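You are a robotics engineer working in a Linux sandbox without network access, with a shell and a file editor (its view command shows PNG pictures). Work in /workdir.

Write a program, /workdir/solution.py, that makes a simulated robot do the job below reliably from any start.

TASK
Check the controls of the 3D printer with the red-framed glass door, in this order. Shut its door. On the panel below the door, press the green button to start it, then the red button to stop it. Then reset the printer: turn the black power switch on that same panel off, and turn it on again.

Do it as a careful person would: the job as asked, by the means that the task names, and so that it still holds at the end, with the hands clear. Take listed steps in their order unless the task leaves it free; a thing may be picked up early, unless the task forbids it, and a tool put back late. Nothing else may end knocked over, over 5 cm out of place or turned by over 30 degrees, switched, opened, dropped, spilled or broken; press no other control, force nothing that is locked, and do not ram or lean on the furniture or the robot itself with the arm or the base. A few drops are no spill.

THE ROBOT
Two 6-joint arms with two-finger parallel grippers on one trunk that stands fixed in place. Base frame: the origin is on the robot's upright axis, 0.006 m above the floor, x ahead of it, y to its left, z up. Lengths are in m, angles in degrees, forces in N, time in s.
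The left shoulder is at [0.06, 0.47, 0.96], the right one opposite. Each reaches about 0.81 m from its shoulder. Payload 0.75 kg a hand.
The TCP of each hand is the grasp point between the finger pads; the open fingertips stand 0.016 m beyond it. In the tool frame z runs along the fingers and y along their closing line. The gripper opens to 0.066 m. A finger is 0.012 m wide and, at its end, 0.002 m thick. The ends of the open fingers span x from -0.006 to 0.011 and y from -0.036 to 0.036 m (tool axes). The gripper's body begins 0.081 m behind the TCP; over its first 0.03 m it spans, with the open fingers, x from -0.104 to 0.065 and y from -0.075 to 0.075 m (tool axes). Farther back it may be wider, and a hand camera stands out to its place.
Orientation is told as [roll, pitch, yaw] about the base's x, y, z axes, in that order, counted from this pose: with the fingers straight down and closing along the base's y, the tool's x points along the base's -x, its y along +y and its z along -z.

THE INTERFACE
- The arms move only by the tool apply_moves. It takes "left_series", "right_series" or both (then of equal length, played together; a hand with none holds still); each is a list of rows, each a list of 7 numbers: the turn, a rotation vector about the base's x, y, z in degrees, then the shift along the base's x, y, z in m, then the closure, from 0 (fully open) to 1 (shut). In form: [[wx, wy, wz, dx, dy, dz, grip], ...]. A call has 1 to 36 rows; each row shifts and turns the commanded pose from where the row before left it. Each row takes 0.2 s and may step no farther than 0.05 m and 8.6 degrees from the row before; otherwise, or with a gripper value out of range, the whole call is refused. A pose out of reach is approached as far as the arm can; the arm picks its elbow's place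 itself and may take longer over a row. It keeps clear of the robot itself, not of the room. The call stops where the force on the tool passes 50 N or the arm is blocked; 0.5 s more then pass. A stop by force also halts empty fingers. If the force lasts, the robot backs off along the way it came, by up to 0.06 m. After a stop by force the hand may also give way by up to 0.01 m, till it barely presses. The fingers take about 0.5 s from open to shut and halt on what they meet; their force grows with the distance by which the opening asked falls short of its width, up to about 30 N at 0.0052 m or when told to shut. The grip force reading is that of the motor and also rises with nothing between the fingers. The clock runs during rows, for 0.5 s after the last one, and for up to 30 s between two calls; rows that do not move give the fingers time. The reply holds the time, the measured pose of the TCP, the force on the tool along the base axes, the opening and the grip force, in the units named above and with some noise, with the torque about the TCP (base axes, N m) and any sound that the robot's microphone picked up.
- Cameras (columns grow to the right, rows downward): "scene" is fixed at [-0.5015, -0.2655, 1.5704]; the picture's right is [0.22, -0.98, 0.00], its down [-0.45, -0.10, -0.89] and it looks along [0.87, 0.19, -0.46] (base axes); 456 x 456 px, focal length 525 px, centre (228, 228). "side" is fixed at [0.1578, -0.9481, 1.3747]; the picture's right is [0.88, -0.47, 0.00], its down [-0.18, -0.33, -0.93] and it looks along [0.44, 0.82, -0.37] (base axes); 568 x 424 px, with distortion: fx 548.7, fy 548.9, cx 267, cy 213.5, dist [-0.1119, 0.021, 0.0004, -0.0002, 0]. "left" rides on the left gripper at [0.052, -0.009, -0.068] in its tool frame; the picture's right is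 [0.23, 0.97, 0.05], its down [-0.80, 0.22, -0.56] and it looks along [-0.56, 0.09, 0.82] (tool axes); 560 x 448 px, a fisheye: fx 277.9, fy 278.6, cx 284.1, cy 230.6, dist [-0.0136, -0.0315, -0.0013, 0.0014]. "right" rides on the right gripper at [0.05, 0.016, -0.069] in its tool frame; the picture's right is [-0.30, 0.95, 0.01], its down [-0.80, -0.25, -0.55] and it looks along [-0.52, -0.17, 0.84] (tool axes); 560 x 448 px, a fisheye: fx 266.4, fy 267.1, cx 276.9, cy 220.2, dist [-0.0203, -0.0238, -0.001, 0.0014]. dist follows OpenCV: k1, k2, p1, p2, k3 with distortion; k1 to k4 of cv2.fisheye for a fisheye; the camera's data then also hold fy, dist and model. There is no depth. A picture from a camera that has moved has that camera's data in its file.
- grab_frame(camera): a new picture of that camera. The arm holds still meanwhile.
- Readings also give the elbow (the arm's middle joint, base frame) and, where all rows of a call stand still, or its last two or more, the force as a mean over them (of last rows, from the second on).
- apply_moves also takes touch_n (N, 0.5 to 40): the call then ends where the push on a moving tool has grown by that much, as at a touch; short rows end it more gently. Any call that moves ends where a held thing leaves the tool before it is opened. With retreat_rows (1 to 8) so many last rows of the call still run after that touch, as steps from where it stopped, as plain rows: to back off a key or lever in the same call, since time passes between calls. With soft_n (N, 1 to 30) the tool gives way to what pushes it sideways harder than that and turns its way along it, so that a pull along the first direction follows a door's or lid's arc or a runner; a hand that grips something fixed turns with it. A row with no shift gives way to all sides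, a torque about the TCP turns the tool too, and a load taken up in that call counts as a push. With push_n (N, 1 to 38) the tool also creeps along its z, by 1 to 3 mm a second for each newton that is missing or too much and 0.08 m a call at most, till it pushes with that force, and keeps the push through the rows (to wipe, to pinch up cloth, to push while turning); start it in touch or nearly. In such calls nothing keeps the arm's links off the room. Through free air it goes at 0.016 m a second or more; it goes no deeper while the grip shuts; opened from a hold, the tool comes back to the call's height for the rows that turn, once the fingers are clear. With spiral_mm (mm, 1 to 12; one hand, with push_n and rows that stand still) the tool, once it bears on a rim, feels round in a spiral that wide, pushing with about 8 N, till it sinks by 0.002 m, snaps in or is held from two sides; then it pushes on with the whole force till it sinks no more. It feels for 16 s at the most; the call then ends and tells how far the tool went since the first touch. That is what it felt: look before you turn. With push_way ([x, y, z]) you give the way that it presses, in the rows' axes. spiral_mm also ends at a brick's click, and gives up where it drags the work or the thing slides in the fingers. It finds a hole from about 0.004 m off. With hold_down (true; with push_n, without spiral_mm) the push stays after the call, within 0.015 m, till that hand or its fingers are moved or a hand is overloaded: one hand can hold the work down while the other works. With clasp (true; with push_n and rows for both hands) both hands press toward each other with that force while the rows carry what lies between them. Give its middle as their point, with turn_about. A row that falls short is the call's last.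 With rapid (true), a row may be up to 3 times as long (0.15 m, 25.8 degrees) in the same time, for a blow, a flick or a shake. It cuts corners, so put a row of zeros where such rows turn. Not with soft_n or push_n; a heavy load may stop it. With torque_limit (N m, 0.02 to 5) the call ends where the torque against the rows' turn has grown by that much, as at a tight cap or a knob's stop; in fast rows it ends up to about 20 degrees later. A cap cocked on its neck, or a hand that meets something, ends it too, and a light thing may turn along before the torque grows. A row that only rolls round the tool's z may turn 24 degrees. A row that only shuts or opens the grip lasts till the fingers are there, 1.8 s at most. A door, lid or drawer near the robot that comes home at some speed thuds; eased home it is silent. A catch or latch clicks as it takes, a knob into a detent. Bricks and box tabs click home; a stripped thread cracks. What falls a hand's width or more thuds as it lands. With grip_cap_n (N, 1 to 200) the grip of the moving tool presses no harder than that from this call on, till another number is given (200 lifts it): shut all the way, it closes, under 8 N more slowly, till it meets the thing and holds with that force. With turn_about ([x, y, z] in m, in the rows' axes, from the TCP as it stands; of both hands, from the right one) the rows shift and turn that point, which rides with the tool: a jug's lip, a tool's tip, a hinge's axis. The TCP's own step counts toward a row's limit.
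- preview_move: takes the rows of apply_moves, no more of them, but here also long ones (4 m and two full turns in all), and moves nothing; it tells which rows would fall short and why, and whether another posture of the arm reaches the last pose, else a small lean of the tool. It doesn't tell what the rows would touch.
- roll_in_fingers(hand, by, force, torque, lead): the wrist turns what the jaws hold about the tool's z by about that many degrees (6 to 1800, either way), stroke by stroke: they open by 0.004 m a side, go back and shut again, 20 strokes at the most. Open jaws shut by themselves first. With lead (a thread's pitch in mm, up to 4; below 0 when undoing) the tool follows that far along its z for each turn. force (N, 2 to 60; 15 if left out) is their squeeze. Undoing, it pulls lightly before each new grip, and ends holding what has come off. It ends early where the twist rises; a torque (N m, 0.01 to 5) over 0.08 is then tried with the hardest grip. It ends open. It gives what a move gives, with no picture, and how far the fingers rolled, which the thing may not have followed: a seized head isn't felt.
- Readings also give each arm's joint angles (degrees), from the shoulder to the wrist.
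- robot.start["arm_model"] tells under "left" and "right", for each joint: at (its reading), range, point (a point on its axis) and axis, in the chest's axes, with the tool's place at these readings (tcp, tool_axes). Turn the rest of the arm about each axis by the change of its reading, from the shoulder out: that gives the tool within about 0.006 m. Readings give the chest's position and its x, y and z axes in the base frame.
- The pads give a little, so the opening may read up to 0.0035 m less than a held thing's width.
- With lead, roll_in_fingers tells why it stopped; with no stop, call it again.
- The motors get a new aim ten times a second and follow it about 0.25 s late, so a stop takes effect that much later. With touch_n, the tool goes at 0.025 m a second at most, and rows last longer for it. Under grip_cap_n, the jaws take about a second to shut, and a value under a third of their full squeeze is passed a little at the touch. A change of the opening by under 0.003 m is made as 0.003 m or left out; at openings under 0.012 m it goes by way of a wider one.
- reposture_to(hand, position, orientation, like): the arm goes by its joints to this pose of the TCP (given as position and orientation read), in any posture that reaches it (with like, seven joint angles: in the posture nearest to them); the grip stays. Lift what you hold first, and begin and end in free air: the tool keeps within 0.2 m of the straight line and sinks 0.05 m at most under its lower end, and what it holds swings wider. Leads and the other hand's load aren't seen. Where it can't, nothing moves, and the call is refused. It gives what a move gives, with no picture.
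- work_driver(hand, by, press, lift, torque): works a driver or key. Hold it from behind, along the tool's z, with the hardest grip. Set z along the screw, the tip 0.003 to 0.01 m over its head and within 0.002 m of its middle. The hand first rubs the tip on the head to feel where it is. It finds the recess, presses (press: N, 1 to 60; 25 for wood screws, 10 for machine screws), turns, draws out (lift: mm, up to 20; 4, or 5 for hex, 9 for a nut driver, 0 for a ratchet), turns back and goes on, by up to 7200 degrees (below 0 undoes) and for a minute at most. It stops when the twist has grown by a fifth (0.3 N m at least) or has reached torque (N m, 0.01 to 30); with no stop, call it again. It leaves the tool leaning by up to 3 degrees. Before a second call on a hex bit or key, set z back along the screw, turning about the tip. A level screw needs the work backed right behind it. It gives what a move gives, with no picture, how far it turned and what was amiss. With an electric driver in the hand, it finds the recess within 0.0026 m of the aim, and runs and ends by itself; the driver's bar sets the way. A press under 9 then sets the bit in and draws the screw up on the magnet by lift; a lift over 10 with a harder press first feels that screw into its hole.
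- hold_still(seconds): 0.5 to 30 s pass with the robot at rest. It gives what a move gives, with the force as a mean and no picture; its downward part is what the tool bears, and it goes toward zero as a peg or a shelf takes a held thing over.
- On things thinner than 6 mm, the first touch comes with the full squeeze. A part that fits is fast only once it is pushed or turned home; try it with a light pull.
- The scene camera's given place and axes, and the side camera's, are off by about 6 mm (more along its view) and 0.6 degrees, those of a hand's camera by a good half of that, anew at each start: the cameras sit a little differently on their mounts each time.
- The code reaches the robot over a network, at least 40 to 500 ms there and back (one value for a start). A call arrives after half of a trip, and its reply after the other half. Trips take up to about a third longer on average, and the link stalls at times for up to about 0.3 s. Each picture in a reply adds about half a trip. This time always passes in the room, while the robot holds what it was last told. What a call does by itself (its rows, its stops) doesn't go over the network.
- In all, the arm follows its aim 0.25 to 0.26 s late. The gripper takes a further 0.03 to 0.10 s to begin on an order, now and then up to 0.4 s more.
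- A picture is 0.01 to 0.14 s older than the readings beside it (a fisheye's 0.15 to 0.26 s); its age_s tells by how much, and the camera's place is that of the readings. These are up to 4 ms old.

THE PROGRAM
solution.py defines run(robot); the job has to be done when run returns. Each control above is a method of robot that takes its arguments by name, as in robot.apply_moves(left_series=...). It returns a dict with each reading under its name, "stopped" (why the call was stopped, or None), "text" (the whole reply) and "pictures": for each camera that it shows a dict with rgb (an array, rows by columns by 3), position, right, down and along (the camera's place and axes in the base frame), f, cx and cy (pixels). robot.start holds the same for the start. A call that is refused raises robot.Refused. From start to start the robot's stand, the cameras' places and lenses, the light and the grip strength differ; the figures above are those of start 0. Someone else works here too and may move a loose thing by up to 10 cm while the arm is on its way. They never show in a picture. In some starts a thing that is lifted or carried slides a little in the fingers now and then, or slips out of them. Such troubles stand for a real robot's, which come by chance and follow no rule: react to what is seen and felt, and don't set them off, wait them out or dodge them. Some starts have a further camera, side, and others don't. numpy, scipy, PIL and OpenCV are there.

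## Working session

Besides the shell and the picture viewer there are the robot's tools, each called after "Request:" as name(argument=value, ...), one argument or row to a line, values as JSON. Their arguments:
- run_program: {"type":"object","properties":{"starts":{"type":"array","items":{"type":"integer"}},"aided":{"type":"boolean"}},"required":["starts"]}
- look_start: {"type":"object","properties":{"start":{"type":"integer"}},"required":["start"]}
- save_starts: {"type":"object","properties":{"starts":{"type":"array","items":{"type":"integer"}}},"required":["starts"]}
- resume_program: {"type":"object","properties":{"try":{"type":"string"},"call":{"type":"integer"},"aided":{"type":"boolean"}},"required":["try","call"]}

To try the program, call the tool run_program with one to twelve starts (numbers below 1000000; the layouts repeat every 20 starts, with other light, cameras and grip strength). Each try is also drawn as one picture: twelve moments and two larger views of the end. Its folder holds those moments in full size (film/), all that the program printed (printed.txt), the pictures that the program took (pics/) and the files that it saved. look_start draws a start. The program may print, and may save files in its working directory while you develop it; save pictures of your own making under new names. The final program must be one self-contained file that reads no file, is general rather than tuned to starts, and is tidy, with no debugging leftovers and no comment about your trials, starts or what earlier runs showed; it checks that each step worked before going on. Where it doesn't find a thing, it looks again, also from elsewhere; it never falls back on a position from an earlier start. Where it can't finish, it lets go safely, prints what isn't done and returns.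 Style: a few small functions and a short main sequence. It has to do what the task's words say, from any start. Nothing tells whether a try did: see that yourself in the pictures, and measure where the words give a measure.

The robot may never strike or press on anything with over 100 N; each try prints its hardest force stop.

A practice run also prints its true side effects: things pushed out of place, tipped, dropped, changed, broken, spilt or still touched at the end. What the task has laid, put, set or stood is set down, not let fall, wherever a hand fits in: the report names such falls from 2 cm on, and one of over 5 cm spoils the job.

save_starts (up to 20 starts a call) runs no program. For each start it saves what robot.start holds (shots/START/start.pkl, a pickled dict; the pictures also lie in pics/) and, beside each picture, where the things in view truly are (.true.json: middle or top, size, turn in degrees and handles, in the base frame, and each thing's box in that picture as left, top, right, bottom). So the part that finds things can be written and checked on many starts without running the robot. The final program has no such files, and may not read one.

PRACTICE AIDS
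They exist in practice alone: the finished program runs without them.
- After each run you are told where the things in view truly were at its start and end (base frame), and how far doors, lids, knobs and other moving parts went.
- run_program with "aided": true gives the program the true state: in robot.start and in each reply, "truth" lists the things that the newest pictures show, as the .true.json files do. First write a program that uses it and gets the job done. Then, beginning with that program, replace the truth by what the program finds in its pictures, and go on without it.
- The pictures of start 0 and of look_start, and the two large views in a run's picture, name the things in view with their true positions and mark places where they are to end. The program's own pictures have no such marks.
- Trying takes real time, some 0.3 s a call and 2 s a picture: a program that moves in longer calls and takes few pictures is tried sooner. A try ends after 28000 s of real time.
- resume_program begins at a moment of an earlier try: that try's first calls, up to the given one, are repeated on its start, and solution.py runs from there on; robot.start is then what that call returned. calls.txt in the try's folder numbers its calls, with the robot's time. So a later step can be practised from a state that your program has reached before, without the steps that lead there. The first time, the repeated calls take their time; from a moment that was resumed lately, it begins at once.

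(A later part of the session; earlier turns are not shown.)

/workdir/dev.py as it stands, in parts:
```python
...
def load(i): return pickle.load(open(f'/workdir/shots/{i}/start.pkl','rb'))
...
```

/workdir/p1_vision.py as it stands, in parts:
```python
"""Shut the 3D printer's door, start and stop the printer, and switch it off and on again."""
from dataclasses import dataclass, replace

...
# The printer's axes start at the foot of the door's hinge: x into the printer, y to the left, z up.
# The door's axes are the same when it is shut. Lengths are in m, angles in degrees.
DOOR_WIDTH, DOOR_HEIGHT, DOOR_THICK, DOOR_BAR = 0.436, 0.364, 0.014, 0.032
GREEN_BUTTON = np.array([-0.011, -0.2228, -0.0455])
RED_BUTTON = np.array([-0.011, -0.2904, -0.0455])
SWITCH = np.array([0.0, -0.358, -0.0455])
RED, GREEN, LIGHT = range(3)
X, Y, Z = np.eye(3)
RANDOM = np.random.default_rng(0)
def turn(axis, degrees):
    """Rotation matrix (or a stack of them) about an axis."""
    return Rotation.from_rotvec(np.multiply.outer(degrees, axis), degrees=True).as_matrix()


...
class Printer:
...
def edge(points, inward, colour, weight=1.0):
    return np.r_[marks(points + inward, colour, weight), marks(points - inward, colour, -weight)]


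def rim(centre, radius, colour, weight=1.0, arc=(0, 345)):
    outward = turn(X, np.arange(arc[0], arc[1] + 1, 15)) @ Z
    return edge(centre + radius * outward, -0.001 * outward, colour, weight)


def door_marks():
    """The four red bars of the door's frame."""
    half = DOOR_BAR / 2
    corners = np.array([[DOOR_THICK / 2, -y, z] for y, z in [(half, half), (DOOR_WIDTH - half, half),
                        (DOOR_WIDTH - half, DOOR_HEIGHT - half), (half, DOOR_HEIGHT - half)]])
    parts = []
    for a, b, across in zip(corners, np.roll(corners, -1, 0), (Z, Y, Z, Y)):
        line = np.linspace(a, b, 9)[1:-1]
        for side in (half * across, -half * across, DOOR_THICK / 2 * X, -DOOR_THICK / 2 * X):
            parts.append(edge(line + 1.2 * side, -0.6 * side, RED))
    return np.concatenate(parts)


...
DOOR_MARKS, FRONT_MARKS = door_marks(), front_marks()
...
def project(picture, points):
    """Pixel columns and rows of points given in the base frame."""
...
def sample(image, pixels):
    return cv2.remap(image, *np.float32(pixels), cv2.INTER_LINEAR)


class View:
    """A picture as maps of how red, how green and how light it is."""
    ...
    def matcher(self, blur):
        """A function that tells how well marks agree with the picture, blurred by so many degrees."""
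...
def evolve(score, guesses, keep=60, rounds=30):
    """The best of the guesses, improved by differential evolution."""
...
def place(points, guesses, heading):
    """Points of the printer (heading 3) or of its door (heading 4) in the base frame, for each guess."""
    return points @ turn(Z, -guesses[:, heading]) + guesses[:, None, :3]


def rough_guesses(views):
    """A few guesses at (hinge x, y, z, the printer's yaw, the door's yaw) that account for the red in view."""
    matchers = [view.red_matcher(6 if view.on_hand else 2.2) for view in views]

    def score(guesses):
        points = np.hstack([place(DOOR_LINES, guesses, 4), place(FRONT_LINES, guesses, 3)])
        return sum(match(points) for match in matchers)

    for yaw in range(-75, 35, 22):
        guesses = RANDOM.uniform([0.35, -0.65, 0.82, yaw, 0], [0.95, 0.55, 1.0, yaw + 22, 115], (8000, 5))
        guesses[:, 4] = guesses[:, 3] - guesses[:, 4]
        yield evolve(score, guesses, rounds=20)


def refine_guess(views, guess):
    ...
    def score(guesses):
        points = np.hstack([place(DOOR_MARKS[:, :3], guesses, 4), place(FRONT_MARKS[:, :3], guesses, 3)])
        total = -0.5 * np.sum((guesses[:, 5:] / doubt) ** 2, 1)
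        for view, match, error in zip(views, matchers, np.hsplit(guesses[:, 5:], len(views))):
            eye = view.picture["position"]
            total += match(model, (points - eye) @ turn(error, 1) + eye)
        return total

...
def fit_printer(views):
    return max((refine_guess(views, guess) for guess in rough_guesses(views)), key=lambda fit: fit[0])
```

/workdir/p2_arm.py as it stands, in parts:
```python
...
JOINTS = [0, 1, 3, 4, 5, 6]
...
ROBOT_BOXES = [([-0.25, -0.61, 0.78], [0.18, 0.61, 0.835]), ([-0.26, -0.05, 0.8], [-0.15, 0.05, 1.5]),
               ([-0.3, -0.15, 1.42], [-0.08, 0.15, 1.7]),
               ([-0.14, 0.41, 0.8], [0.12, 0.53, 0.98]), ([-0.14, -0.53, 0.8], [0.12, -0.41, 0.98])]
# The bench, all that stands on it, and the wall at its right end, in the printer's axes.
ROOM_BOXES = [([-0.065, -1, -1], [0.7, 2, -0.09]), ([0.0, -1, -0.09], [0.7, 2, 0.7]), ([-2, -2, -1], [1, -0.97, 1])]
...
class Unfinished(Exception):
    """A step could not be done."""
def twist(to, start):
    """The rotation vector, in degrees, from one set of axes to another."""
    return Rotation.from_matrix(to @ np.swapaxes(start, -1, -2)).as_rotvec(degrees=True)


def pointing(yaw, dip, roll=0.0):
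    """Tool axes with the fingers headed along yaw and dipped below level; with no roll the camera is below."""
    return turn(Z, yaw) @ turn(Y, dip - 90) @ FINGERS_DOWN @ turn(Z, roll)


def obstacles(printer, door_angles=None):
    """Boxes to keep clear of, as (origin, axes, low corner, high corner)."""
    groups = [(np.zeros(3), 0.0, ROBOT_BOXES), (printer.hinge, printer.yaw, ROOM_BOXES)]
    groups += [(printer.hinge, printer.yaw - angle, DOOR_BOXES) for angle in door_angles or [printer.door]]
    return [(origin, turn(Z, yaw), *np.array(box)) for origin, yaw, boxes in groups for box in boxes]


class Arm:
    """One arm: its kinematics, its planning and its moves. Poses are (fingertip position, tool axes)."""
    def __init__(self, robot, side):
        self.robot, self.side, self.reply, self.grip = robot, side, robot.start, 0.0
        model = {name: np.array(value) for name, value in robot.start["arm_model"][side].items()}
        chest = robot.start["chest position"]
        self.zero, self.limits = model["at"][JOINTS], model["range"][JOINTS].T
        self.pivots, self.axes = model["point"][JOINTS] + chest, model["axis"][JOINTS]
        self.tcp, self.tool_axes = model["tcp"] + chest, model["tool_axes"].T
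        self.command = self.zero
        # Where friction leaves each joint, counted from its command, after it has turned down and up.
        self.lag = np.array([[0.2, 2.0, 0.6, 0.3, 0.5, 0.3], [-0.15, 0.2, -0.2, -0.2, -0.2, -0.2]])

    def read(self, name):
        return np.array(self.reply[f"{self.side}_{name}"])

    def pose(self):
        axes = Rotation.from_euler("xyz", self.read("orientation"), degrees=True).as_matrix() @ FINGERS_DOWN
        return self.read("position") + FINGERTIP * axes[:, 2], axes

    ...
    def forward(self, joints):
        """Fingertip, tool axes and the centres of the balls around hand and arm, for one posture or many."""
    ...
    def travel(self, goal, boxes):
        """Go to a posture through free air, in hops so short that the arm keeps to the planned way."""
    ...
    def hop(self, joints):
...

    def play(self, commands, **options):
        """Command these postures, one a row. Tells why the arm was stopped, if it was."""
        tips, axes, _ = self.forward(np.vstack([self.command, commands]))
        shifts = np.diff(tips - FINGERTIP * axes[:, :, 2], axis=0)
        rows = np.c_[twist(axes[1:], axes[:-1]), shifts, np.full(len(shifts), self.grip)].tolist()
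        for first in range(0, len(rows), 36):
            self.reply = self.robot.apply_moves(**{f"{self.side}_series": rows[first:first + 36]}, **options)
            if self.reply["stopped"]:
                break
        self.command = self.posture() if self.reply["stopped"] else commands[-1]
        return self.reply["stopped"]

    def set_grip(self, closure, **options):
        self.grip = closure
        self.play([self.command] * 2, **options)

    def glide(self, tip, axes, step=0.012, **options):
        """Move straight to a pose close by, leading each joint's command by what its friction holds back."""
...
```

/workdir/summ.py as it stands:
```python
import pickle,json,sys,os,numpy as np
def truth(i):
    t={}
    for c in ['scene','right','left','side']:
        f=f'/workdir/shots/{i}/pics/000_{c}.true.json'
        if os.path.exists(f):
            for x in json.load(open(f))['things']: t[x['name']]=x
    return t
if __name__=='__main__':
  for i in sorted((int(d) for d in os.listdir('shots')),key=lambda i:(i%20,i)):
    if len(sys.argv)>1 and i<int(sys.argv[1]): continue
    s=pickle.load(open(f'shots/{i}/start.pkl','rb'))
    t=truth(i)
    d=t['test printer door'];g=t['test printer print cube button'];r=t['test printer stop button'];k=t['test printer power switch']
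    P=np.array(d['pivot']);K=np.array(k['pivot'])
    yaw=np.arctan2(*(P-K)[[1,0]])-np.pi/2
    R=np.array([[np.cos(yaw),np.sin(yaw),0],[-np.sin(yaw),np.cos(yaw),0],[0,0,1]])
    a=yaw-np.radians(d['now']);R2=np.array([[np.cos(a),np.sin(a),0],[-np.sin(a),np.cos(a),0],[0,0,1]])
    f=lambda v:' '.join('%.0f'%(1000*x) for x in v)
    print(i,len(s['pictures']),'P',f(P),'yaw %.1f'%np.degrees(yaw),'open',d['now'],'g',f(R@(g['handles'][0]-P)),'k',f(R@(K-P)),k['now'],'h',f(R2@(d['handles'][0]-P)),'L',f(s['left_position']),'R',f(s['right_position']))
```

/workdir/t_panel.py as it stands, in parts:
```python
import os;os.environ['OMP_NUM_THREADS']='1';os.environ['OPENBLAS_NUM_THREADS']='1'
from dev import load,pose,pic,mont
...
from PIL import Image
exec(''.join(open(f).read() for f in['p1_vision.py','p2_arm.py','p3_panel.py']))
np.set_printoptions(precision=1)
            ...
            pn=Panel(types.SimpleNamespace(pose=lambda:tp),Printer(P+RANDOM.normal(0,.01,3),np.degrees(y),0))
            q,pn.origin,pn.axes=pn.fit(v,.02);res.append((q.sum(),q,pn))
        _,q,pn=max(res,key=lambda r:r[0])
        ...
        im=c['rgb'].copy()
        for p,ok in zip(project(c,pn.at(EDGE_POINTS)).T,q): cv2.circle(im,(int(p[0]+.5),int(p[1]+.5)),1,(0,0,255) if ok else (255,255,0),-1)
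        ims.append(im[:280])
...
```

View /workdir/pics/a.png

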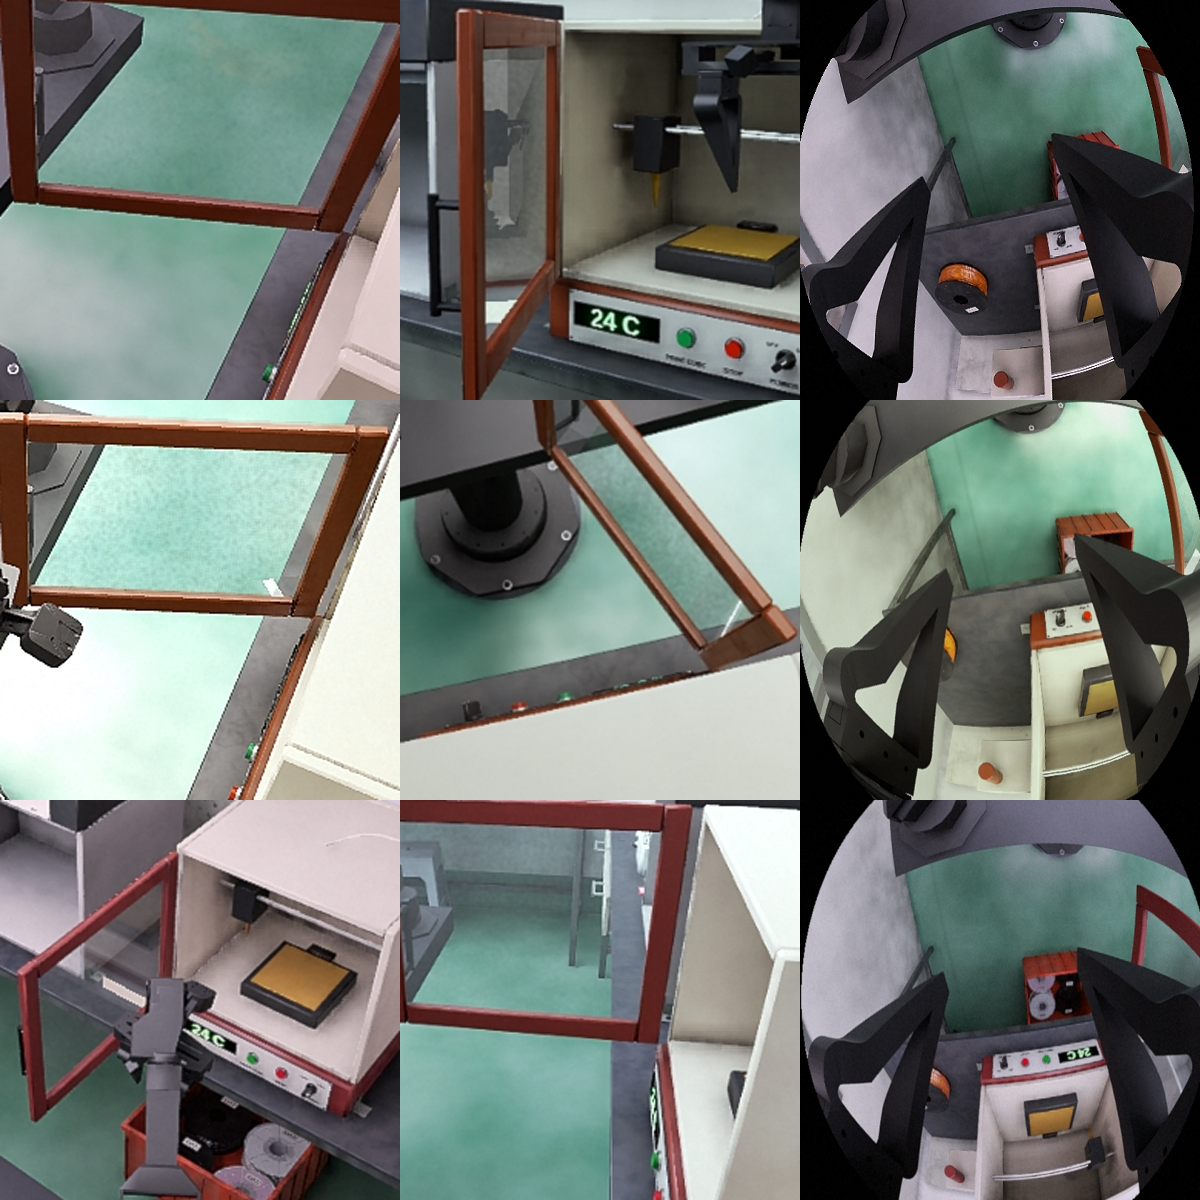

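```bash
cd /workdir && python3 - <<'E'
s=open('p1_vision.py').read()
a=s.index('def rim(');b=s.index('def door_marks')
s=s[:a]+s[b:]
s=s.replace("from dataclasses import dataclass, replace","from dataclasses import dataclass")
s=s.replace("RED, GREEN, LIGHT = range(3)","LEAST_OPEN = 30.0\nRED, GREEN, LIGHT = range(3)")
s=s.replace("[0.35, -0.65, 0.82, yaw, 0], [0.95, 0.55, 1.0, yaw + 22, 115]","[0.35, -0.65, 0.82, yaw, LEAST_OPEN], [0.95, 0.55, 1.0, yaw + 22, 120]")
s=s.replace("total = -0.5 * np.sum((guesses[:, 5:] / doubt) ** 2, 1)","total = -0.5 * np.sum((guesses[:, 5:] / doubt) ** 2, 1) - 100 * (guesses[:, 3] - guesses[:, 4] < LEAST_OPEN)")
s+='''

def door_angle(views, printer):
    """How far the door stands open, once the hinge's place is known."""
    matchers = [view.matcher(0.6) for view in views]

    def score(guesses):
        points = place(DOOR_MARKS[:, :3], guesses, 3)
        moved = np.sum(((guesses[:, :3] - printer.hinge) / 0.01) ** 2, 1)
        return sum(match(DOOR_MARKS, points) for match in matchers) - moved

    guesses = np.c_[RANDOM.normal(printer.hinge, 0.008, (4000, 3)), printer.yaw - RANDOM.uniform(-3, 125, 4000)]
    return printer.yaw - evolve(score, guesses)[3]
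'''
open('p1_vision.py','w').write(s)

s=open('p2_arm.py').read()
a=s.index('\n\n# The door\n')
s=s[:a]
s=s.replace('''def obstacles(printer, door_angles=None):''','''def obstacles(printer, door_angles=None, margin=0.0):''')
s=s.replace('''    return [(origin, turn(Z, yaw), *np.array(box)) for origin, yaw, boxes in groups for box in boxes]''','''    return [(origin, turn(Z, yaw), np.array(low) - margin, np.array(high) + margin)
            for origin, yaw, boxes in groups for low, high in boxes] + ROBOT''')
s=s.replace("groups = [(np.zeros(3), 0.0, ROBOT_BOXES), (printer.hinge, printer.yaw, ROOM_BOXES)]","groups = [(printer.hinge, printer.yaw, ROOM_BOXES)]")
s=s.replace("# The bench, all that","ROBOT = [(np.zeros(3), np.eye(3), *np.array(box)) for box in ROBOT_BOXES]\n# The bench, all that")
s=s.replace('''        self.robot, self.side, self.reply, self.grip = robot, side, robot.start, 0.0''','''        self.robot, self.side, self.reply, self.grip, self.clicks = robot, side, robot.start, 0.0, 0''')
s=s.replace('''**options)
            if self.reply["stopped"]:''','''**options)
            self.clicks += any(line.startswith("heard") and "click" in line for line in self.reply["text"].splitlines())
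            if self.reply["stopped"]:''')
open('p2_arm.py','w').write(s)
E
cat > p3_panel.py <<'E'


# The panel

def panel_outlines():
    """Points on the outlines of the panel's parts: place, outward way, height, colour, and which way that grows."""
    def line(y0, z0, y1, z1, outward, *rest):
        points = np.linspace([-0.002, y0, z0], [-0.002, y1, z1], int(np.hypot(y1 - y0, 2 * (z1 - z0)) / 0.005))
        return np.c_[points, np.tile([*outward, *rest], (len(points), 1))]

    def circle(centre, radius, *rest):
        outward = turn(X, np.arange(0, 360, 10)) @ Z
        return np.c_[centre + radius * outward, outward, np.tile(rest, (len(outward), 1))]

    plate, display = (0, LIGHT, -1), (0.0013, LIGHT, 1)
    rows = np.concatenate([
        circle(GREEN_BUTTON + 0.006 * X, 0.0102, 0.006, GREEN, -1), circle(RED_BUTTON + 0.006 * X, 0.0109, 0.006, RED, -1),
        circle(SWITCH - 0.002 * X, 0.0124, 0.005, LIGHT, 1),
        line(-0.3935, -0.02, -0.3935, -0.082, -Y, *plate), line(-0.0385, -0.02, -0.0385, -0.082, Y, *plate),
        line(-0.045, -0.0886, -0.388, -0.0886, -Z, *plate), line(-0.045, -0.012, -0.388, -0.012, Z, *plate),
        line(-0.05, -0.0633, -0.18, -0.0633, -Z, *display), line(-0.05, -0.0282, -0.18, -0.0282, Z, *display),
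        line(-0.1834, -0.031, -0.1834, -0.061, -Y, *display)])
    return rows[:, :3], rows[:, 3:6], rows[:, 6], rows[:, 7].astype(int), rows[:, 3:6] * rows[:, 8:]


EDGE_FEET, EDGE_OUTWARD, EDGE_HEIGHTS, EDGE_COLOURS, EDGE_ACROSS = panel_outlines()


def silhouettes(eye):
    """The outlines as seen from there: a raised part's foot on its near side, its top on the far side."""
    return EDGE_FEET - np.outer(EDGE_HEIGHTS * (np.sum((eye - EDGE_FEET) * EDGE_OUTWARD, 1) < 0), X)


def find_edges(view, points, across, reach):
    """The sharpest edge within reach pixels of each point: its pixel, its normal, and whether it is a clear one."""
    pixels = project(view.picture, points)
    normals = project(view.picture, points + 0.001 * across) - pixels
    normals /= np.linalg.norm(normals, axis=0) + 1e-6
    steps, index = np.arange(-reach, reach + 0.1, 0.25), np.arange(len(points))
    profiles = sample(view.maps, pixels[..., None] + normals[..., None] * steps)
    slopes = gaussian_filter1d(profiles[index, :, EDGE_COLOURS], 3, order=1, mode="nearest")
    best = slopes.argmax(1)
    return pixels + normals * steps[best], normals, (slopes.max(1) > 0.015) & (np.abs(steps[best]) < reach - 1)


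class Panel:
    """The printer's front as a hand's camera sees it, so that the errors of that hand's readings cancel."""

    def __init__(self, arm, printer):
        self.arm, self.view, self.upright = arm, None, turn(Z, printer.yaw)
        self.origin, self.axes = printer.hinge, self.upright

    def at(self, points):
        return self.origin + points @ self.axes.T

    def tip(self):
        return (self.arm.pose()[0] - self.origin) @ self.axes

    def fit(self, view, doubt):
        """(How many edge points fit, origin, axes) of the best placing within about doubt of the present one."""
        centre, match = np.array([0, self.tip()[1], SWITCH[2]]), view.matcher(1.5)
        points = silhouettes((view.picture["position"] - self.origin) @ self.axes)
        model = edge(points, 0.004 * EDGE_ACROSS, EDGE_COLOURS, 0.5 + np.abs(EDGE_ACROSS[:, 1]))

        def placed(guess, points):
            return guess[..., None, :3] + (points - centre) @ self.upright.T @ turn(guess[..., 3:], -1)

        def score(guesses):
            return match(model, placed(guesses, model[:, :3])) - np.sum((guesses[:, 3:] / 4) ** 2, 1)

        def misfit(guess):
            off = np.sum(normals * (project(view.picture, placed(guess, points)) - pixels), 0)
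            return np.r_[np.where(clear, np.sign(off) * np.sqrt(np.log1p((3 * off / reach) ** 2)), 2), guess[3:] / 3]

        guess = np.r_[self.at(centre), twist(self.axes, self.upright)]
        guess = evolve(score, RANDOM.normal(guess, np.repeat([doubt, 3], 3), (2000, 6)), rounds=50)
        for reach in (9, 6, 4, 3):
            pixels, normals, clear = find_edges(view, placed(guess, points), EDGE_ACROSS @ self.axes.T, reach)
            guess = least_squares(misfit, guess, x_scale=np.repeat([0.001, 1], 3)).x
        return np.sum(np.abs(misfit(guess)[:-3]) < 1), placed(guess, np.zeros(3))[0], turn(guess[3:], 1) @ self.upright

    def look(self, doubt=0.006):
        """Take a picture and place the panel anew by it. Tells whether the panel was made out."""
        self.view = grab(self.arm.robot, self.arm.side)
        count, origin, axes = self.fit(self.view, doubt)
        moved = np.linalg.norm((self.arm.pose()[0] - origin) @ axes - self.tip())
        seen = count > 90 and moved < 4 * doubt and np.linalg.norm(twist(axes, self.upright)) < 15
        if seen:
            self.origin, self.axes = origin, axes
        return seen

    def go(self, point, attitude, **options):
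        """Bring the fingertips to a point, with the tool's attitude, both in the printer's axes."""
        return self.arm.glide(self.at(point), self.axes @ attitude, **options)
E
cat >> p1_vision.py <<'E'


def grab(robot, camera):
    return View(robot.grab_frame(camera=camera)["pictures"][camera])
E
sed -i 's/res.append((q.sum(),q,pn))/res.append((q,q,pn))/; s/for p,ok in zip(project(c,pn.at(EDGE_POINTS)).T,q): cv2.circle(im,(int(p\[0\]+.5),int(p\[1\]+.5)),1,(0,0,255) if ok else (255,255,0),-1)/for p in project(c,pn.at(silhouettes((c["position"]-pn.origin)@pn.axes))).T: cv2.circle(im,(int(p[0]+.5),int(p[1]+.5)),1,(0,0,255),-1)/' t_panel.py
python3 t_panel.py 7,8,9,18,19,23
```

```text
0 004 [329, 330, 330, 329] tip [-167.6 -238.9   35.8] dev [0.1 0.  0.1 0.1] shift [  3.   11.2 -10.2] rot [2.2 2.8 0.7]
0 007 [336, 336, 336, 336] tip [ -80.  -238.1  -33.3] dev [0. 0. 0. 0.] shift [ 14.   10.  -13.4] rot [2.7 3.3 2.2]
0 012 [324, 324, 324, 324] tip [ -57.3 -231.6  -33.8] dev [0. 0. 0. 0.] shift [ 14.1  10.2 -13.1] rot [2.6 4.  2.2]
0 016 [314, 314, 315, 314] tip [ -53.6 -233.3  -32.5] dev [0. 0. 0. 0.] shift [ 14.3  10.1 -13.1] rot [2.6 4.1 2.2]
0 020 [287, 285, 285, 284] tip [ -59.3 -299.   -34.2] dev [0. 0. 0. 0.] shift [ 14.2   9.2 -13.2] rot [2.9 3.9 1.7]
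0 023 [247, 247, 247, 247] tip [ -41.4 -299.9  -19.2] dev [0.  0.  0.1 0. ] shift [ 14.4   9.8 -14. ] rot [2.7 3.8 1.9]
0 028 [240, 240, 240, 240] tip [ -67.6 -365.4  -30.6] dev [0.  0.1 0.1 0.1] shift [ 13.2   8.5 -13.6] rot [2.9 4.5 1.2]
0 033 [117, 120, 118, 120] tip [ -50.8 -365.   -16.3] dev [0.5 0.  0.4 0.1] shift [ 15.1  10.2 -12.6] rot [2.9 2.3 1.4]
1 040 [286, 286, 287, 287] tip [-102.9 -382.5   12.5] dev [1.5 1.4 0.  0. ] shift [ -6.3  12.7 -12.5] rot [ 1.  -2.6  2.2]
1 042 [125, 123, 122, 124] tip [ -62.4 -394.2   14.8] dev [0.  0.4 0.4 0.7] shift [-1.9 17.1 -7.3] rot [ 1.4 -0.5  1.8]
1 045 [88, 87, 87, 81] tip [ -17.9 -388.    14.6] dev [0.  0.4 0.1 0.2] shift [ 0.1 16.8 -5.6] rot [1.2 0.4 2.3]
1 047 [58, 56, 58, 57] tip [  -1.  -388.2   14. ] dev [0.  0.5 0.1 0. ] shift [ 1.4 16.7 -5.9] rot [1.3 1.2 1.9]
1 052 [307, 308, 306, 306] tip [ -50.6 -222.7  -43.5] dev [0. 0. 0. 0.] shift [-3.4 16.8 -7.3] rot [ 1.  -0.2  3.2]
1 055 [274, 276, 276, 276] tip [ -25.7 -219.4  -47.8] dev [0. 0. 0. 0.] shift [-2.6 16.3 -6.9] rot [0.8 0.1 3.2]
1 058 [229, 228, 229, 229] tip [  -9.4 -223.   -46.1] dev [0. 0. 0. 0.] shift [-2.2 16.6 -6.7] rot [0.7 1.3 3.2]
1 062 [219, 220, 217, 219] tip [ -45.2 -227.2  -54.5] dev [0. 0. 0. 0.] shift [-3.5 16.2 -8. ] rot [ 0.9 -0.   3.3]
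1 066 [221, 222, 222, 222] tip [ -46.  -227.2  -54.6] dev [0. 0. 0. 0.] shift [-2.6 16.2 -8. ] rot [0.9 0.1 3.3]
1 068 [253, 255, 250, 251] tip [ -43.2 -285.9  -54.1] dev [0. 0. 0. 0.] shift [-1.3 16.2 -7.7] rot [1.1 1.2 3.6]
1 070 [143, 143, 142, 143] tip [ -23.5 -291.2  -53.4] dev [0.  0.1 0.  0. ] shift [ 0.3 16.5 -7.9] rot [1.1 1.1 3.5]
1 074 [14, 16, 103, 17] tip [ -48.5 -336.2  -94.5] dev [121.7 120.8   0.  123.8] shift [38.9 62.7 33.2] rot [ 1.  -2.   3.6]
1 078 [209, 209, 209, 210] tip [ -39.9 -289.   -56.3] dev [0. 0. 0. 0.] shift [-1.6 15.8 -9.1] rot [0.9 1.  3.6]
1 081 [211, 209, 211, 209] tip [ -40.9 -289.4  -56.3] dev [0.  0.  0.1 0. ] shift [-0.8 16.2 -8.9] rot [1.  0.6 3.6]
1 085 [182, 183, 182, 182] tip [ -64.4 -355.8  -67.5] dev [0.2 0.  0.1 0.1] shift [ 1.4 15.3 -9.6] rot [1.8 0.4 3.3]
1 087 [120, 120, 119, 120] tip [ -48.7 -361.8  -54.3] dev [0.  0.1 0.1 0. ] shift [ 2.9 20.  -8.5] rot [2.1 0.3 3.5]
1 090 [116, 117, 117, 117] tip [ -49.4 -358.4  -52.2] dev [0.  0.  0.1 0. ] shift [ 3.7 19.8 -8.4] rot [1.8 0.8 3.6]
8 014 [299, 299, 300, 299] tip [ -73.9 -326.9  -46. ] dev [0.1 0.  0.  0. ] shift [-16.    2.4   5.3] rot [-0.5 -3.5 -0.1]
9 014 [267, 268, 268, 266] tip [ -77.6 -319.8   -4.9] dev [0.1 0.  0.1 0. ] shift [-17.1 -16.6  -6.3] rot [-0.6 -1.6 -5.8]
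1.1607403755187988
```

View /workdir/pics/a.png

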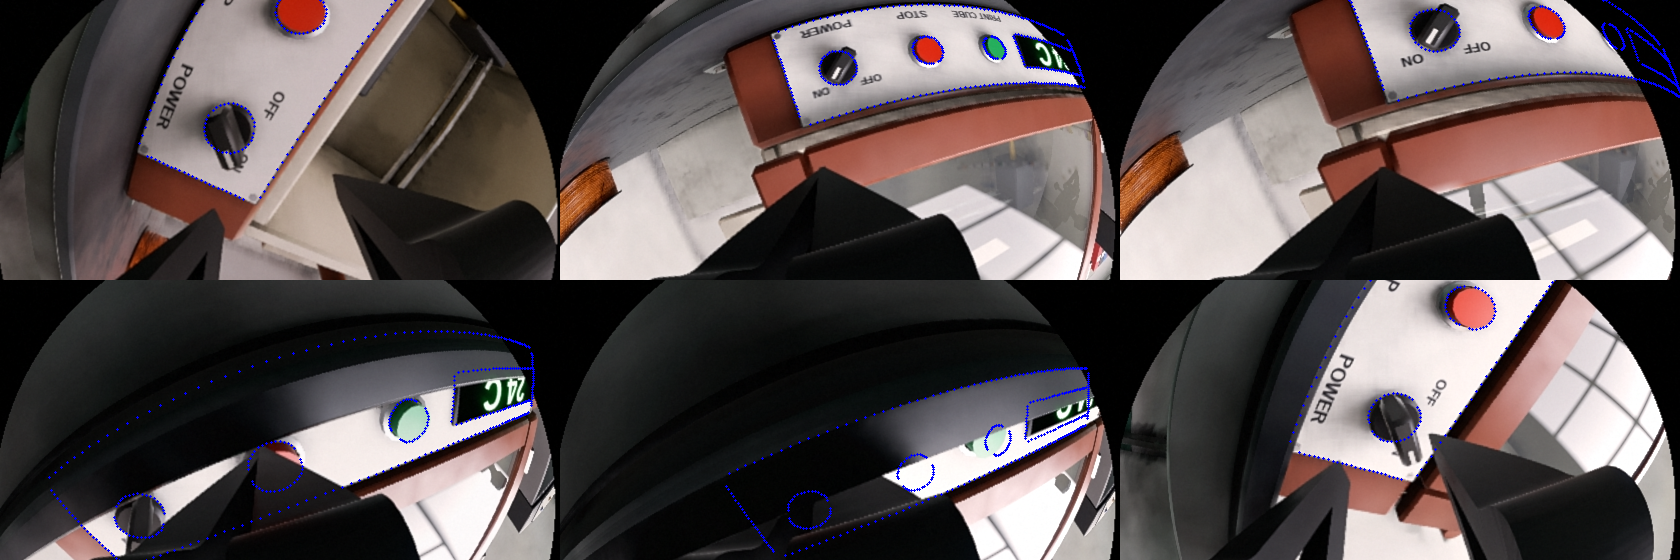

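```bash
cd /workdir && cat > p4_main.py <<'E'


# The job

HIGH_POSTURE, LOW_POSTURE = np.array([0, -30, 95, 0, 90, 0.0]), np.array([20, 35, 110, 30, -55, -15.0])
AJAR = 5.0
DOOR_RAIL = np.array([0.0, -0.385, 0.019])
ON, OFF = 45.0, -45.0


def park(arm, printer):
    """Draw the arm back to its own side, out of the door's sweep."""
    sweep = obstacles(printer, list(np.linspace(0, printer.door, 8)), margin=0.04)
    tip, axes, _ = arm.forward(HIGH_POSTURE)
    arm.travel(arm.reach(tip, axes, sweep, HIGH_POSTURE, insist=0.1, leeway=0.02, strict=False), obstacles(printer))


def find_printer(robot, arms):
    """Place the printer and its door by all cameras, and then once more with a hand's view from elsewhere."""
    views = [View(picture) for picture in robot.start["pictures"].values()]
    _, printer = fit_printer(views)
    for arm in arms:
        park(arm, printer)
        views.append(grab(robot, arm.side))
        score, printer = fit_printer(views)
        if score > 80:
            return printer
    raise Unfinished("the printer wasn't found")


def plan_swing(arm, printer, radius):
    """Door angles and postures by which the fingertips swing the door as far towards shut as this arm can."""
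    angles, postures = [], []
    for angle in np.linspace(printer.door + 9, AJAR, int(printer.door / 3) + 3):
        facing = printer.yaw - angle
        tip = printer.hinge + turn(Z, facing) @ [-0.004, -radius, 0.26]
        ahead, left, _ = (tip - arm.pivots[0]) @ turn(Z, facing)
        axes = pointing(facing + np.clip(0.75 * np.degrees(np.arctan2(left, ahead)), -65, 65), 35)
        near = postures[-1] if postures else arm.reach(tip, axes, [], HIGH_POSTURE, 0.1, leeway=0.02, strict=False)
        posture = arm.reach(tip, axes, obstacles(printer, [min(angle, printer.door)]), near, insist=0.05)
        if posture is None or postures and np.abs(posture - near).max() > 30:
            break
        angles.append(angle)
        postures.append(posture)
    return angles, postures


def swing_door(robot, arms, printer):
    """Swing the door till it is only ajar, each time with the arm that gets it farther."""
    radius = DOOR_WIDTH - 0.04
    for _ in range(5):
        plans = [(arm, *plan_swing(arm, printer, radius)) for arm in arms]
        arm, angles, postures = min(plans, key=lambda plan: min(plan[1], default=180))
        if min(angles, default=180) > printer.door - 2:
            break
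        arm.travel(postures[0], obstacles(printer))
        path = np.vstack([np.linspace(start, end, 3)[1:] for start, end in zip(postures, postures[1:])])
        arm.play(path)
        arm.play(path[np.linalg.norm(path - arm.command, axis=1).argmin()::-1][:8])
        fixed = [camera for camera in robot.start["pictures"] if camera not in ("left", "right")]
        printer.door = door_angle([grab(robot, camera) for camera in fixed], printer)
        park(arm, printer)
        if printer.door < AJAR + 7:
            return
        if printer.door > angles[-1] + 10:
            radius -= 0.025
    raise Unfinished("the door didn't swing to")


def face_panel(panel, printer):
    """Bring the hand down in front of the panel, and find the panel with its camera."""
    arm, boxes = panel.arm, obstacles(printer)
    for spot in ([-0.11, -0.37, -0.03], [-0.13, -0.33, -0.01], [-0.15, -0.4, -0.01]):
        point = spot - max(np.radians(printer.door - AJAR), 0) * DOOR_WIDTH * X
        arm.travel(arm.reach(panel.at(point), pointing(printer.yaw + 10, 15), boxes, LOW_POSTURE, insist=0.2), boxes)
        if panel.look(doubt=0.02):
            return
    raise Unfinished("the panel wasn't found")


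def attitude_at(panel, point, dip):
    """The tool's attitude, in the printer's axes, that is as square to the panel as the arm can manage there."""
    arm = panel.arm
    posture = arm.reach(panel.at(point), panel.axes @ pointing(0, dip), ROBOT, arm.posture(), insist=0.2)
    if posture is None:
        raise Unfinished("the panel is out of reach")
    return panel.axes.T @ arm.forward(posture)[1]


def aim(panel, point, attitude, tolerance):
    """Move and look in turn till the fingertips are seen to be at a point."""
    for attempt in range(6):
        panel.go(point, attitude)
        if not panel.look():
            panel.go(point + [-0.03, 0, 0.01], attitude)
            panel.look(doubt=0.015)
        elif np.linalg.norm((panel.tip() - point) * [0.5, 1, 1]) < tolerance + 0.0005 * attempt:
            return
    raise Unfinished("the fingertips couldn't be lined up")


def push(panel, forces):
    """Push towards the printer, harder each time, till it clicks; then back off. Tells (clicked, depth)."""
    arm = panel.arm
    start, clicks = arm.command, arm.clicks
    for force in forces:
        stopped = arm.play([arm.command] * 12, push_n=force, push_way=panel.axes[:, 0].tolist())
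        if stopped or arm.clicks > clicks:
            break
    depth = panel.tip()[0]
    arm.hop(start)
    return arm.clicks > clicks, depth


def latch_door(panel):
    """Press the door home by its lower rail."""
    attitude, clear = attitude_at(panel, DOOR_RAIL, dip=12), panel.tip()[0] * X + DOOR_RAIL
    panel.go(clear, attitude)
    panel.go(DOOR_RAIL - 0.012 * X, attitude, step=0.006)
    clicked, depth = push(panel, (12, 22, 34))
    panel.go(DOOR_RAIL - 0.06 * X, attitude)
    if not clicked and depth < -0.005:
        raise Unfinished("the door didn't latch")


def press_button(panel, button):
    attitude = attitude_at(panel, button + 0.01 * X, dip=18)
    aim(panel, button - 0.045 * X, attitude, 0.01)
    for _ in range(2):
        aim(panel, button - 0.012 * X, attitude, 0.003)
        clicked, _ = push(panel, (6, 14, 24, 34))
        if clicked:
            panel.go(button - 0.04 * X, attitude)
            return
    raise Unfinished("the button didn't click")


def switch_angle(panel):
    """Where the white mark on the switch points in the last picture, in degrees clockwise from straight up."""
    angles = np.arange(-75, 76, 3)
    mark = np.linspace([-0.027, 0, 0.003], [-0.027, 0, 0.0105], 6)
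    points = SWITCH + np.vstack([mark, mark + 0.003 * Y, mark - 0.003 * Y]) @ turn(X, -angles)
    light = sample(panel.view.maps, project(panel.view.picture, panel.at(points)))[..., LIGHT].reshape(-1, 3, 6).mean(2)
    return angles[np.argmax(light[:, 0] - light[:, 1:].max(1))]


def turn_switch(panel, goal):
    """Take the switch by its bar, turn it to the goal, let go, and see that it stays there."""
    arm, square = panel.arm, attitude_at(panel, SWITCH - 0.012 * X, dip=5)
    for _ in range(4):
        arm.set_grip(0.58)
        aim(panel, SWITCH + [-0.05, 0, 0.012], turn(Y, 7) @ square, 0.01)
        angle = switch_angle(panel)
        if abs(angle - goal) < 15:
            return
        aim(panel, SWITCH - 0.036 * X, square @ turn(Z, angle), 0.002)
        aim(panel, SWITCH - 0.013 * X, square @ turn(Z, angle), 0.002)
        arm.set_grip(1)
        arm.play(arm.command + np.outer(np.linspace(0, goal - angle + 4 * np.sign(goal), 20), np.eye(6)[5]))
        arm.robot.grab_frame(camera="right")
        arm.set_grip(0.58)
        panel.go(SWITCH - 0.045 * X, square @ turn(Z, goal))
    raise Unfinished("the switch didn't turn")


def run(robot):
    right, left = arms = [Arm(robot, side) for side in ("right", "left")]
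    for arm in arms:
        arm.set_grip(1)
    printer = find_printer(robot, arms)
    panel = Panel(right, printer)
    swing_door(robot, arms, printer)
    face_panel(panel, printer)
    latch_door(panel)
    printer.door = 0.0
    press_button(panel, GREEN_BUTTON)
    press_button(panel, RED_BUTTON)
    turn_switch(panel, OFF)
    turn_switch(panel, ON)
    panel.go(SWITCH + [-0.09, 0, 0.02], panel.axes.T @ right.pose()[1])
E
cat > spy.py <<'E'


import time, traceback
LOG = open('log.txt', 'w', buffering=1)
np.set_printoptions(suppress=True, precision=1, linewidth=250)
def say(*a): print(' '.join(' '.join(map(str, a)).split()), file=LOG)
I = lambda a: np.round(a).astype(int)
class Spy:
    def __init__(s, r): s.r, s.start, s.Refused, s.n = r, r.start, r.Refused, 0
    def __getattr__(s, name):
        def call(**k):
            s.n += 1
            try: r = getattr(s.r, name)(**k)
            except s.Refused as e: say(s.n, name, 'REFUSED', e); raise
            if name == 'grab_frame':
                say(s.n, 'pic', k['camera'], [(t['name'][13:17], t.get('now')) for t in r.get('truth', []) if 'now' in t and 'test' in t['name']] or '')
                return r
            side = k.get('hand') or ('left' if 'left_series' in k else 'right')
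            extra = [l for l in r['text'].split('\n') if not l.startswith(('left_', 'right_', 'chest', 'time_s', 'right joints', 'left joints'))]
            g = lambda n: np.array(r.get(f'{side}_{n}', 0))
            say(s.n, name[:5], side[0], len(k.get(side + '_series', [])), {a: b for a, b in k.items() if a.endswith(('_n', 'limit'))} or '', 't', round(r.get('time_s')), 'q', I(g('joint angles')[JOINTS]), 'F', I(g('force')), 'M', I(g('moment') * 100), 'w', round(g('grip_width') * 1000, 1), extra or '')
            return r
        return call
def watch(owner, name, fmt):
    f = getattr(owner, name) if isinstance(owner, type) else owner[name]
    def g(*a, **k):
        r = f(*a, **k); say('  #', name, *fmt(r, *a)); return r
    setattr(owner, name, g) if isinstance(owner, type) else owner.__setitem__(name, g)
G = globals()
watch(G, 'fit_printer', lambda r, *a: (round(r[0]), I(r[1].hinge * 1000), round(r[1].yaw, 1), round(r[1].door, 1)))
watch(G, 'door_angle', lambda r, *a: (round(r, 1),))
watch(G, 'plan_swing', lambda r, arm, *a: (arm.side, I(r[0][-1:])))
watch(G, 'push', lambda r, p, *a: (r[0], round(r[1] * 1000, 1)))
watch(G, 'switch_angle', lambda r, *a: (r,))
watch(G, 'attitude_at', lambda r, *a: (I(twist(r, pointing(0, 0))),))
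for n in ('swing_door', 'face_panel', 'latch_door', 'press_button', 'turn_switch'): watch(G, n, lambda r, *a: ('DONE',))
watch(Panel, 'fit', lambda r, p, *a: (r[0], 'tip', (p.arm.pose()[0] - r[1]) @ r[2] * 1000, 'moved', ((p.arm.pose()[0] - r[1]) @ r[2] - p.tip()) * 1000, 'rot', twist(r[2], p.upright)))
watch(Panel, 'go', lambda r, p, pt, *a: (I(pt * 1000), 'err', (p.tip() - pt) * 1000))
_run = run
def run(robot):
    try: _run(Spy(robot))
    except Exception as e: say(traceback.format_exc()); print('FAILED', repr(e))
E
cat > mk.sh <<'E'
cat p1_vision.py p2_arm.py p3_panel.py p4_main.py "$@" > solution.py
E
sh mk.sh spy.py; python3 -c "import solution"; rm -f log.txt
cat > t_plan.py <<'E'
import os;os.environ['OMP_NUM_THREADS']='1';os.environ['OPENBLAS_NUM_THREADS']='1'
from dev import load,pose
import time,types
exec(''.join(open(f).read() for f in['p1_vision.py','p2_arm.py','p3_panel.py','p4_main.py']))
np.set_printoptions(precision=0)
import sys
for i in eval(sys.argv[1]):
    rb=types.SimpleNamespace(start=load(i));P,y,a=pose(i);pr=Printer(P,np.degrees(y),np.degrees(a))
    arms=[Arm(rb,s) for s in('right','left')];out=f'{i} {pr.door:.0f}';t0=time.time()
    while pr.door>AJAR+1:
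        pl=[(arm,*plan_swing(arm,pr,.396)) for arm in arms]
        arm,an,po=min(pl,key=lambda p:min(p[1],default=999))
        if not an or an[-1]>pr.door-5: out+=' STUCK';break
        po=np.array(po)
        out+=f' | {arm.side[0]} to {an[-1]:.0f} {po[0]} {po[-1]} jump {abs(np.diff(po,axis=0)).max():.0f}'.replace('.','')
        pr.door=an[-1]
    print(' '.join(out.split()),'%.0fs'%(time.time()-t0))
E
python3 t_plan.py 'range(20)'
```

```text
0 90 | r to 5 [ 87 37 32 -65 103 86] [ 5 8 74 -6 41 7] jump 12 2s
1 91 | l to 23 [ 54 -51 121 23 60 -26] [ 67 43 32 -14 27 16] jump 8 | r to 5 [ 61 -24 106 -28 53 37] [ 34 -9 94 -21 42 24] jump 3 2s
2 84 | l to 20 [ 26 -43 115 27 61 -33] [ 57 44 32 -10 23 11] jump 10 | r to 5 [ 52 -2 82 -26 52 34] [ 33 12 67 -19 47 22] jump 4 2s
3 67 | r to 5 [ 89 40 32 -63 70 80] [ 34 18 59 -16 48 19] jump 19 2s
4 63 | r to 5 [ 59 18 58 -58 108 92] [-20 -24 105 -21 46 24] jump 7 1s
5 98 | l to 35 [ 33 -43 115 25 60 -31] [ 61 43 32 -10 26 11] jump 9 | r to 5 [ 55 -9 90 -28 53 37] [ 26 19 56 -11 47 12] jump 6 2s
6 86 | l to 17 [ 59 -51 122 20 58 -23] [ 65 44 32 -16 26 18] jump 8 | r to 5 [ 56 -21 104 -26 50 34] [ 37 -8 94 -22 41 26] jump 3 2s
7 67 | r to 5 [ 89 40 32 -62 74 80] [ 34 18 61 -16 46 19] jump 11 2s
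8 108 | l to 20 [-36 -43 116 51 94 -71] [ 52 44 32 -12 24 14] jump 9 | r to 5 [ 48 9 70 -22 51 27] [ 34 32 38 -12 51 14] jump 7 2s
9 60 | r to 5 [ 71 13 65 -57 108 101] [ -5 -40 117 -32 56 36] jump 13 1s
10 74 | r to 5 [ 86 38 32 -63 87 80] [ 21 15 66 -13 44 15] jump 11 3s
11 67 | l to 5 [ 52 -44 118 14 54 -16] [ 53 43 32 -14 27 16] jump 8 1s
12 82 | l to 20 [ 54 -44 119 19 54 -23] [ 64 44 32 -13 26 14] jump 8 | r to 5 [ 57 -19 101 -28 52 37] [ 35 -6 92 -23 42 27] jump 3 2s
13 79 | l to 14 [ 54 -47 119 17 56 -19] [ 58 44 32 -15 25 17] jump 8 | r to 5 [ 50 -6 89 -23 49 29] [ 37 6 75 -19 44 22] jump 4 2s
14 71 | r to 5 [ 65 19 56 -59 108 93] [-19 -18 101 -16 43 18] jump 11 2s
15 59 | r to 5 [ 58 15 62 -57 108 88] [-17 -18 101 -19 43 22] jump 7 1s
16 54 | r to 5 [ 77 24 50 -59 108 89] [ 13 -28 110 -29 49 34] jump 7 2s
17 89 | l to 14 [ 17 -53 119 30 70 -37] [ 55 44 32 -13 22 15] jump 9 | r to 5 [ 49 0 81 -23 50 29] [ 37 13 66 -18 47 21] jump 4 2s
18 84 | l to 14 [ 32 -52 119 26 65 -31] [ 57 43 32 -13 26 15] jump 8 | r to 5 [ 51 -3 84 -23 50 30] [ 38 9 71 -19 46 22] jump 4 1s
19 81 | l to 14 [ 39 -49 120 23 61 -27] [ 58 43 32 -13 27 15] jump 8 | r to 5 [ 51 -4 86 -24 50 31] [ 38 8 74 -20 45 24] jump 3 1s
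```

Request:
run_program(
  starts=[1],
  aided=true,
)

```text
start 1: the program ran to its end; ended at 175 s after 103 calls; force stops 0; side effects: none; picture: runs/007_start1/film.png
truly, at the start (base frame, m): test printer door middle [0.313, 0.151, 1.093], turned to 91.2 degrees (shut 0.0, open 110.0); test printer print cube button middle [0.524, -0.072, 0.865], slid to -0.0 (shut 0.0, open 0.004); test printer stop button middle [0.523, -0.139, 0.865], slid to -0.0 (shut 0.0, open 0.004); test printer power switch middle [0.514, -0.207, 0.865], turned to 90.0 degrees (shut 0.0, open 90.0)
truly, at the end (base frame, m): test printer door middle [0.537, -0.068, 1.093], turned to -0.0 degrees (shut 0.0, open 110.0); test printer print cube button middle [0.524, -0.072, 0.865], slid to -0.0 (shut 0.0, open 0.004); test printer stop button middle [0.523, -0.139, 0.865], slid to -0.0 (shut 0.0, open 0.004); test printer power switch middle [0.514, -0.207, 0.865], turned to 90.0 degrees (shut 0.0, open 90.0); build plate middle [0.723, -0.067, 0.962], turned 89.0 degrees; viewing booth lamp dial middle [0.528, 0.769, 1.27], turned to 0.0 degrees (shut 0.0, open 150.0)
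truly, parts that move: test printer door turns from 0 (shut) to 110 (open) degrees: 91.2 at the start, -0 to 91.2 on the way, -0 at the end; test printer print cube button slides from 0 (shut) to 4 (open) mm: -0 at the start, -0 to 4 on the way, -0 at the end; test printer stop button slides from 0 (shut) to 4 (open) mm: -0 at the start, -0 to 4 on the way, -0 at the end; test printer power switch turns from 0 (shut) to 90 (open) degrees: 90 at the start, -0 to 90 on the way, 90 at the end; test printer print head slides from 0 (shut) to 260 (open) mm: 0 at the start, 0 to 0 on the way, 0 at the end; viewing booth lamp dial turns from 0 (shut) to 150 (open) degrees: 0 at the start, 0 to 0 on the way, 0 at the end
```

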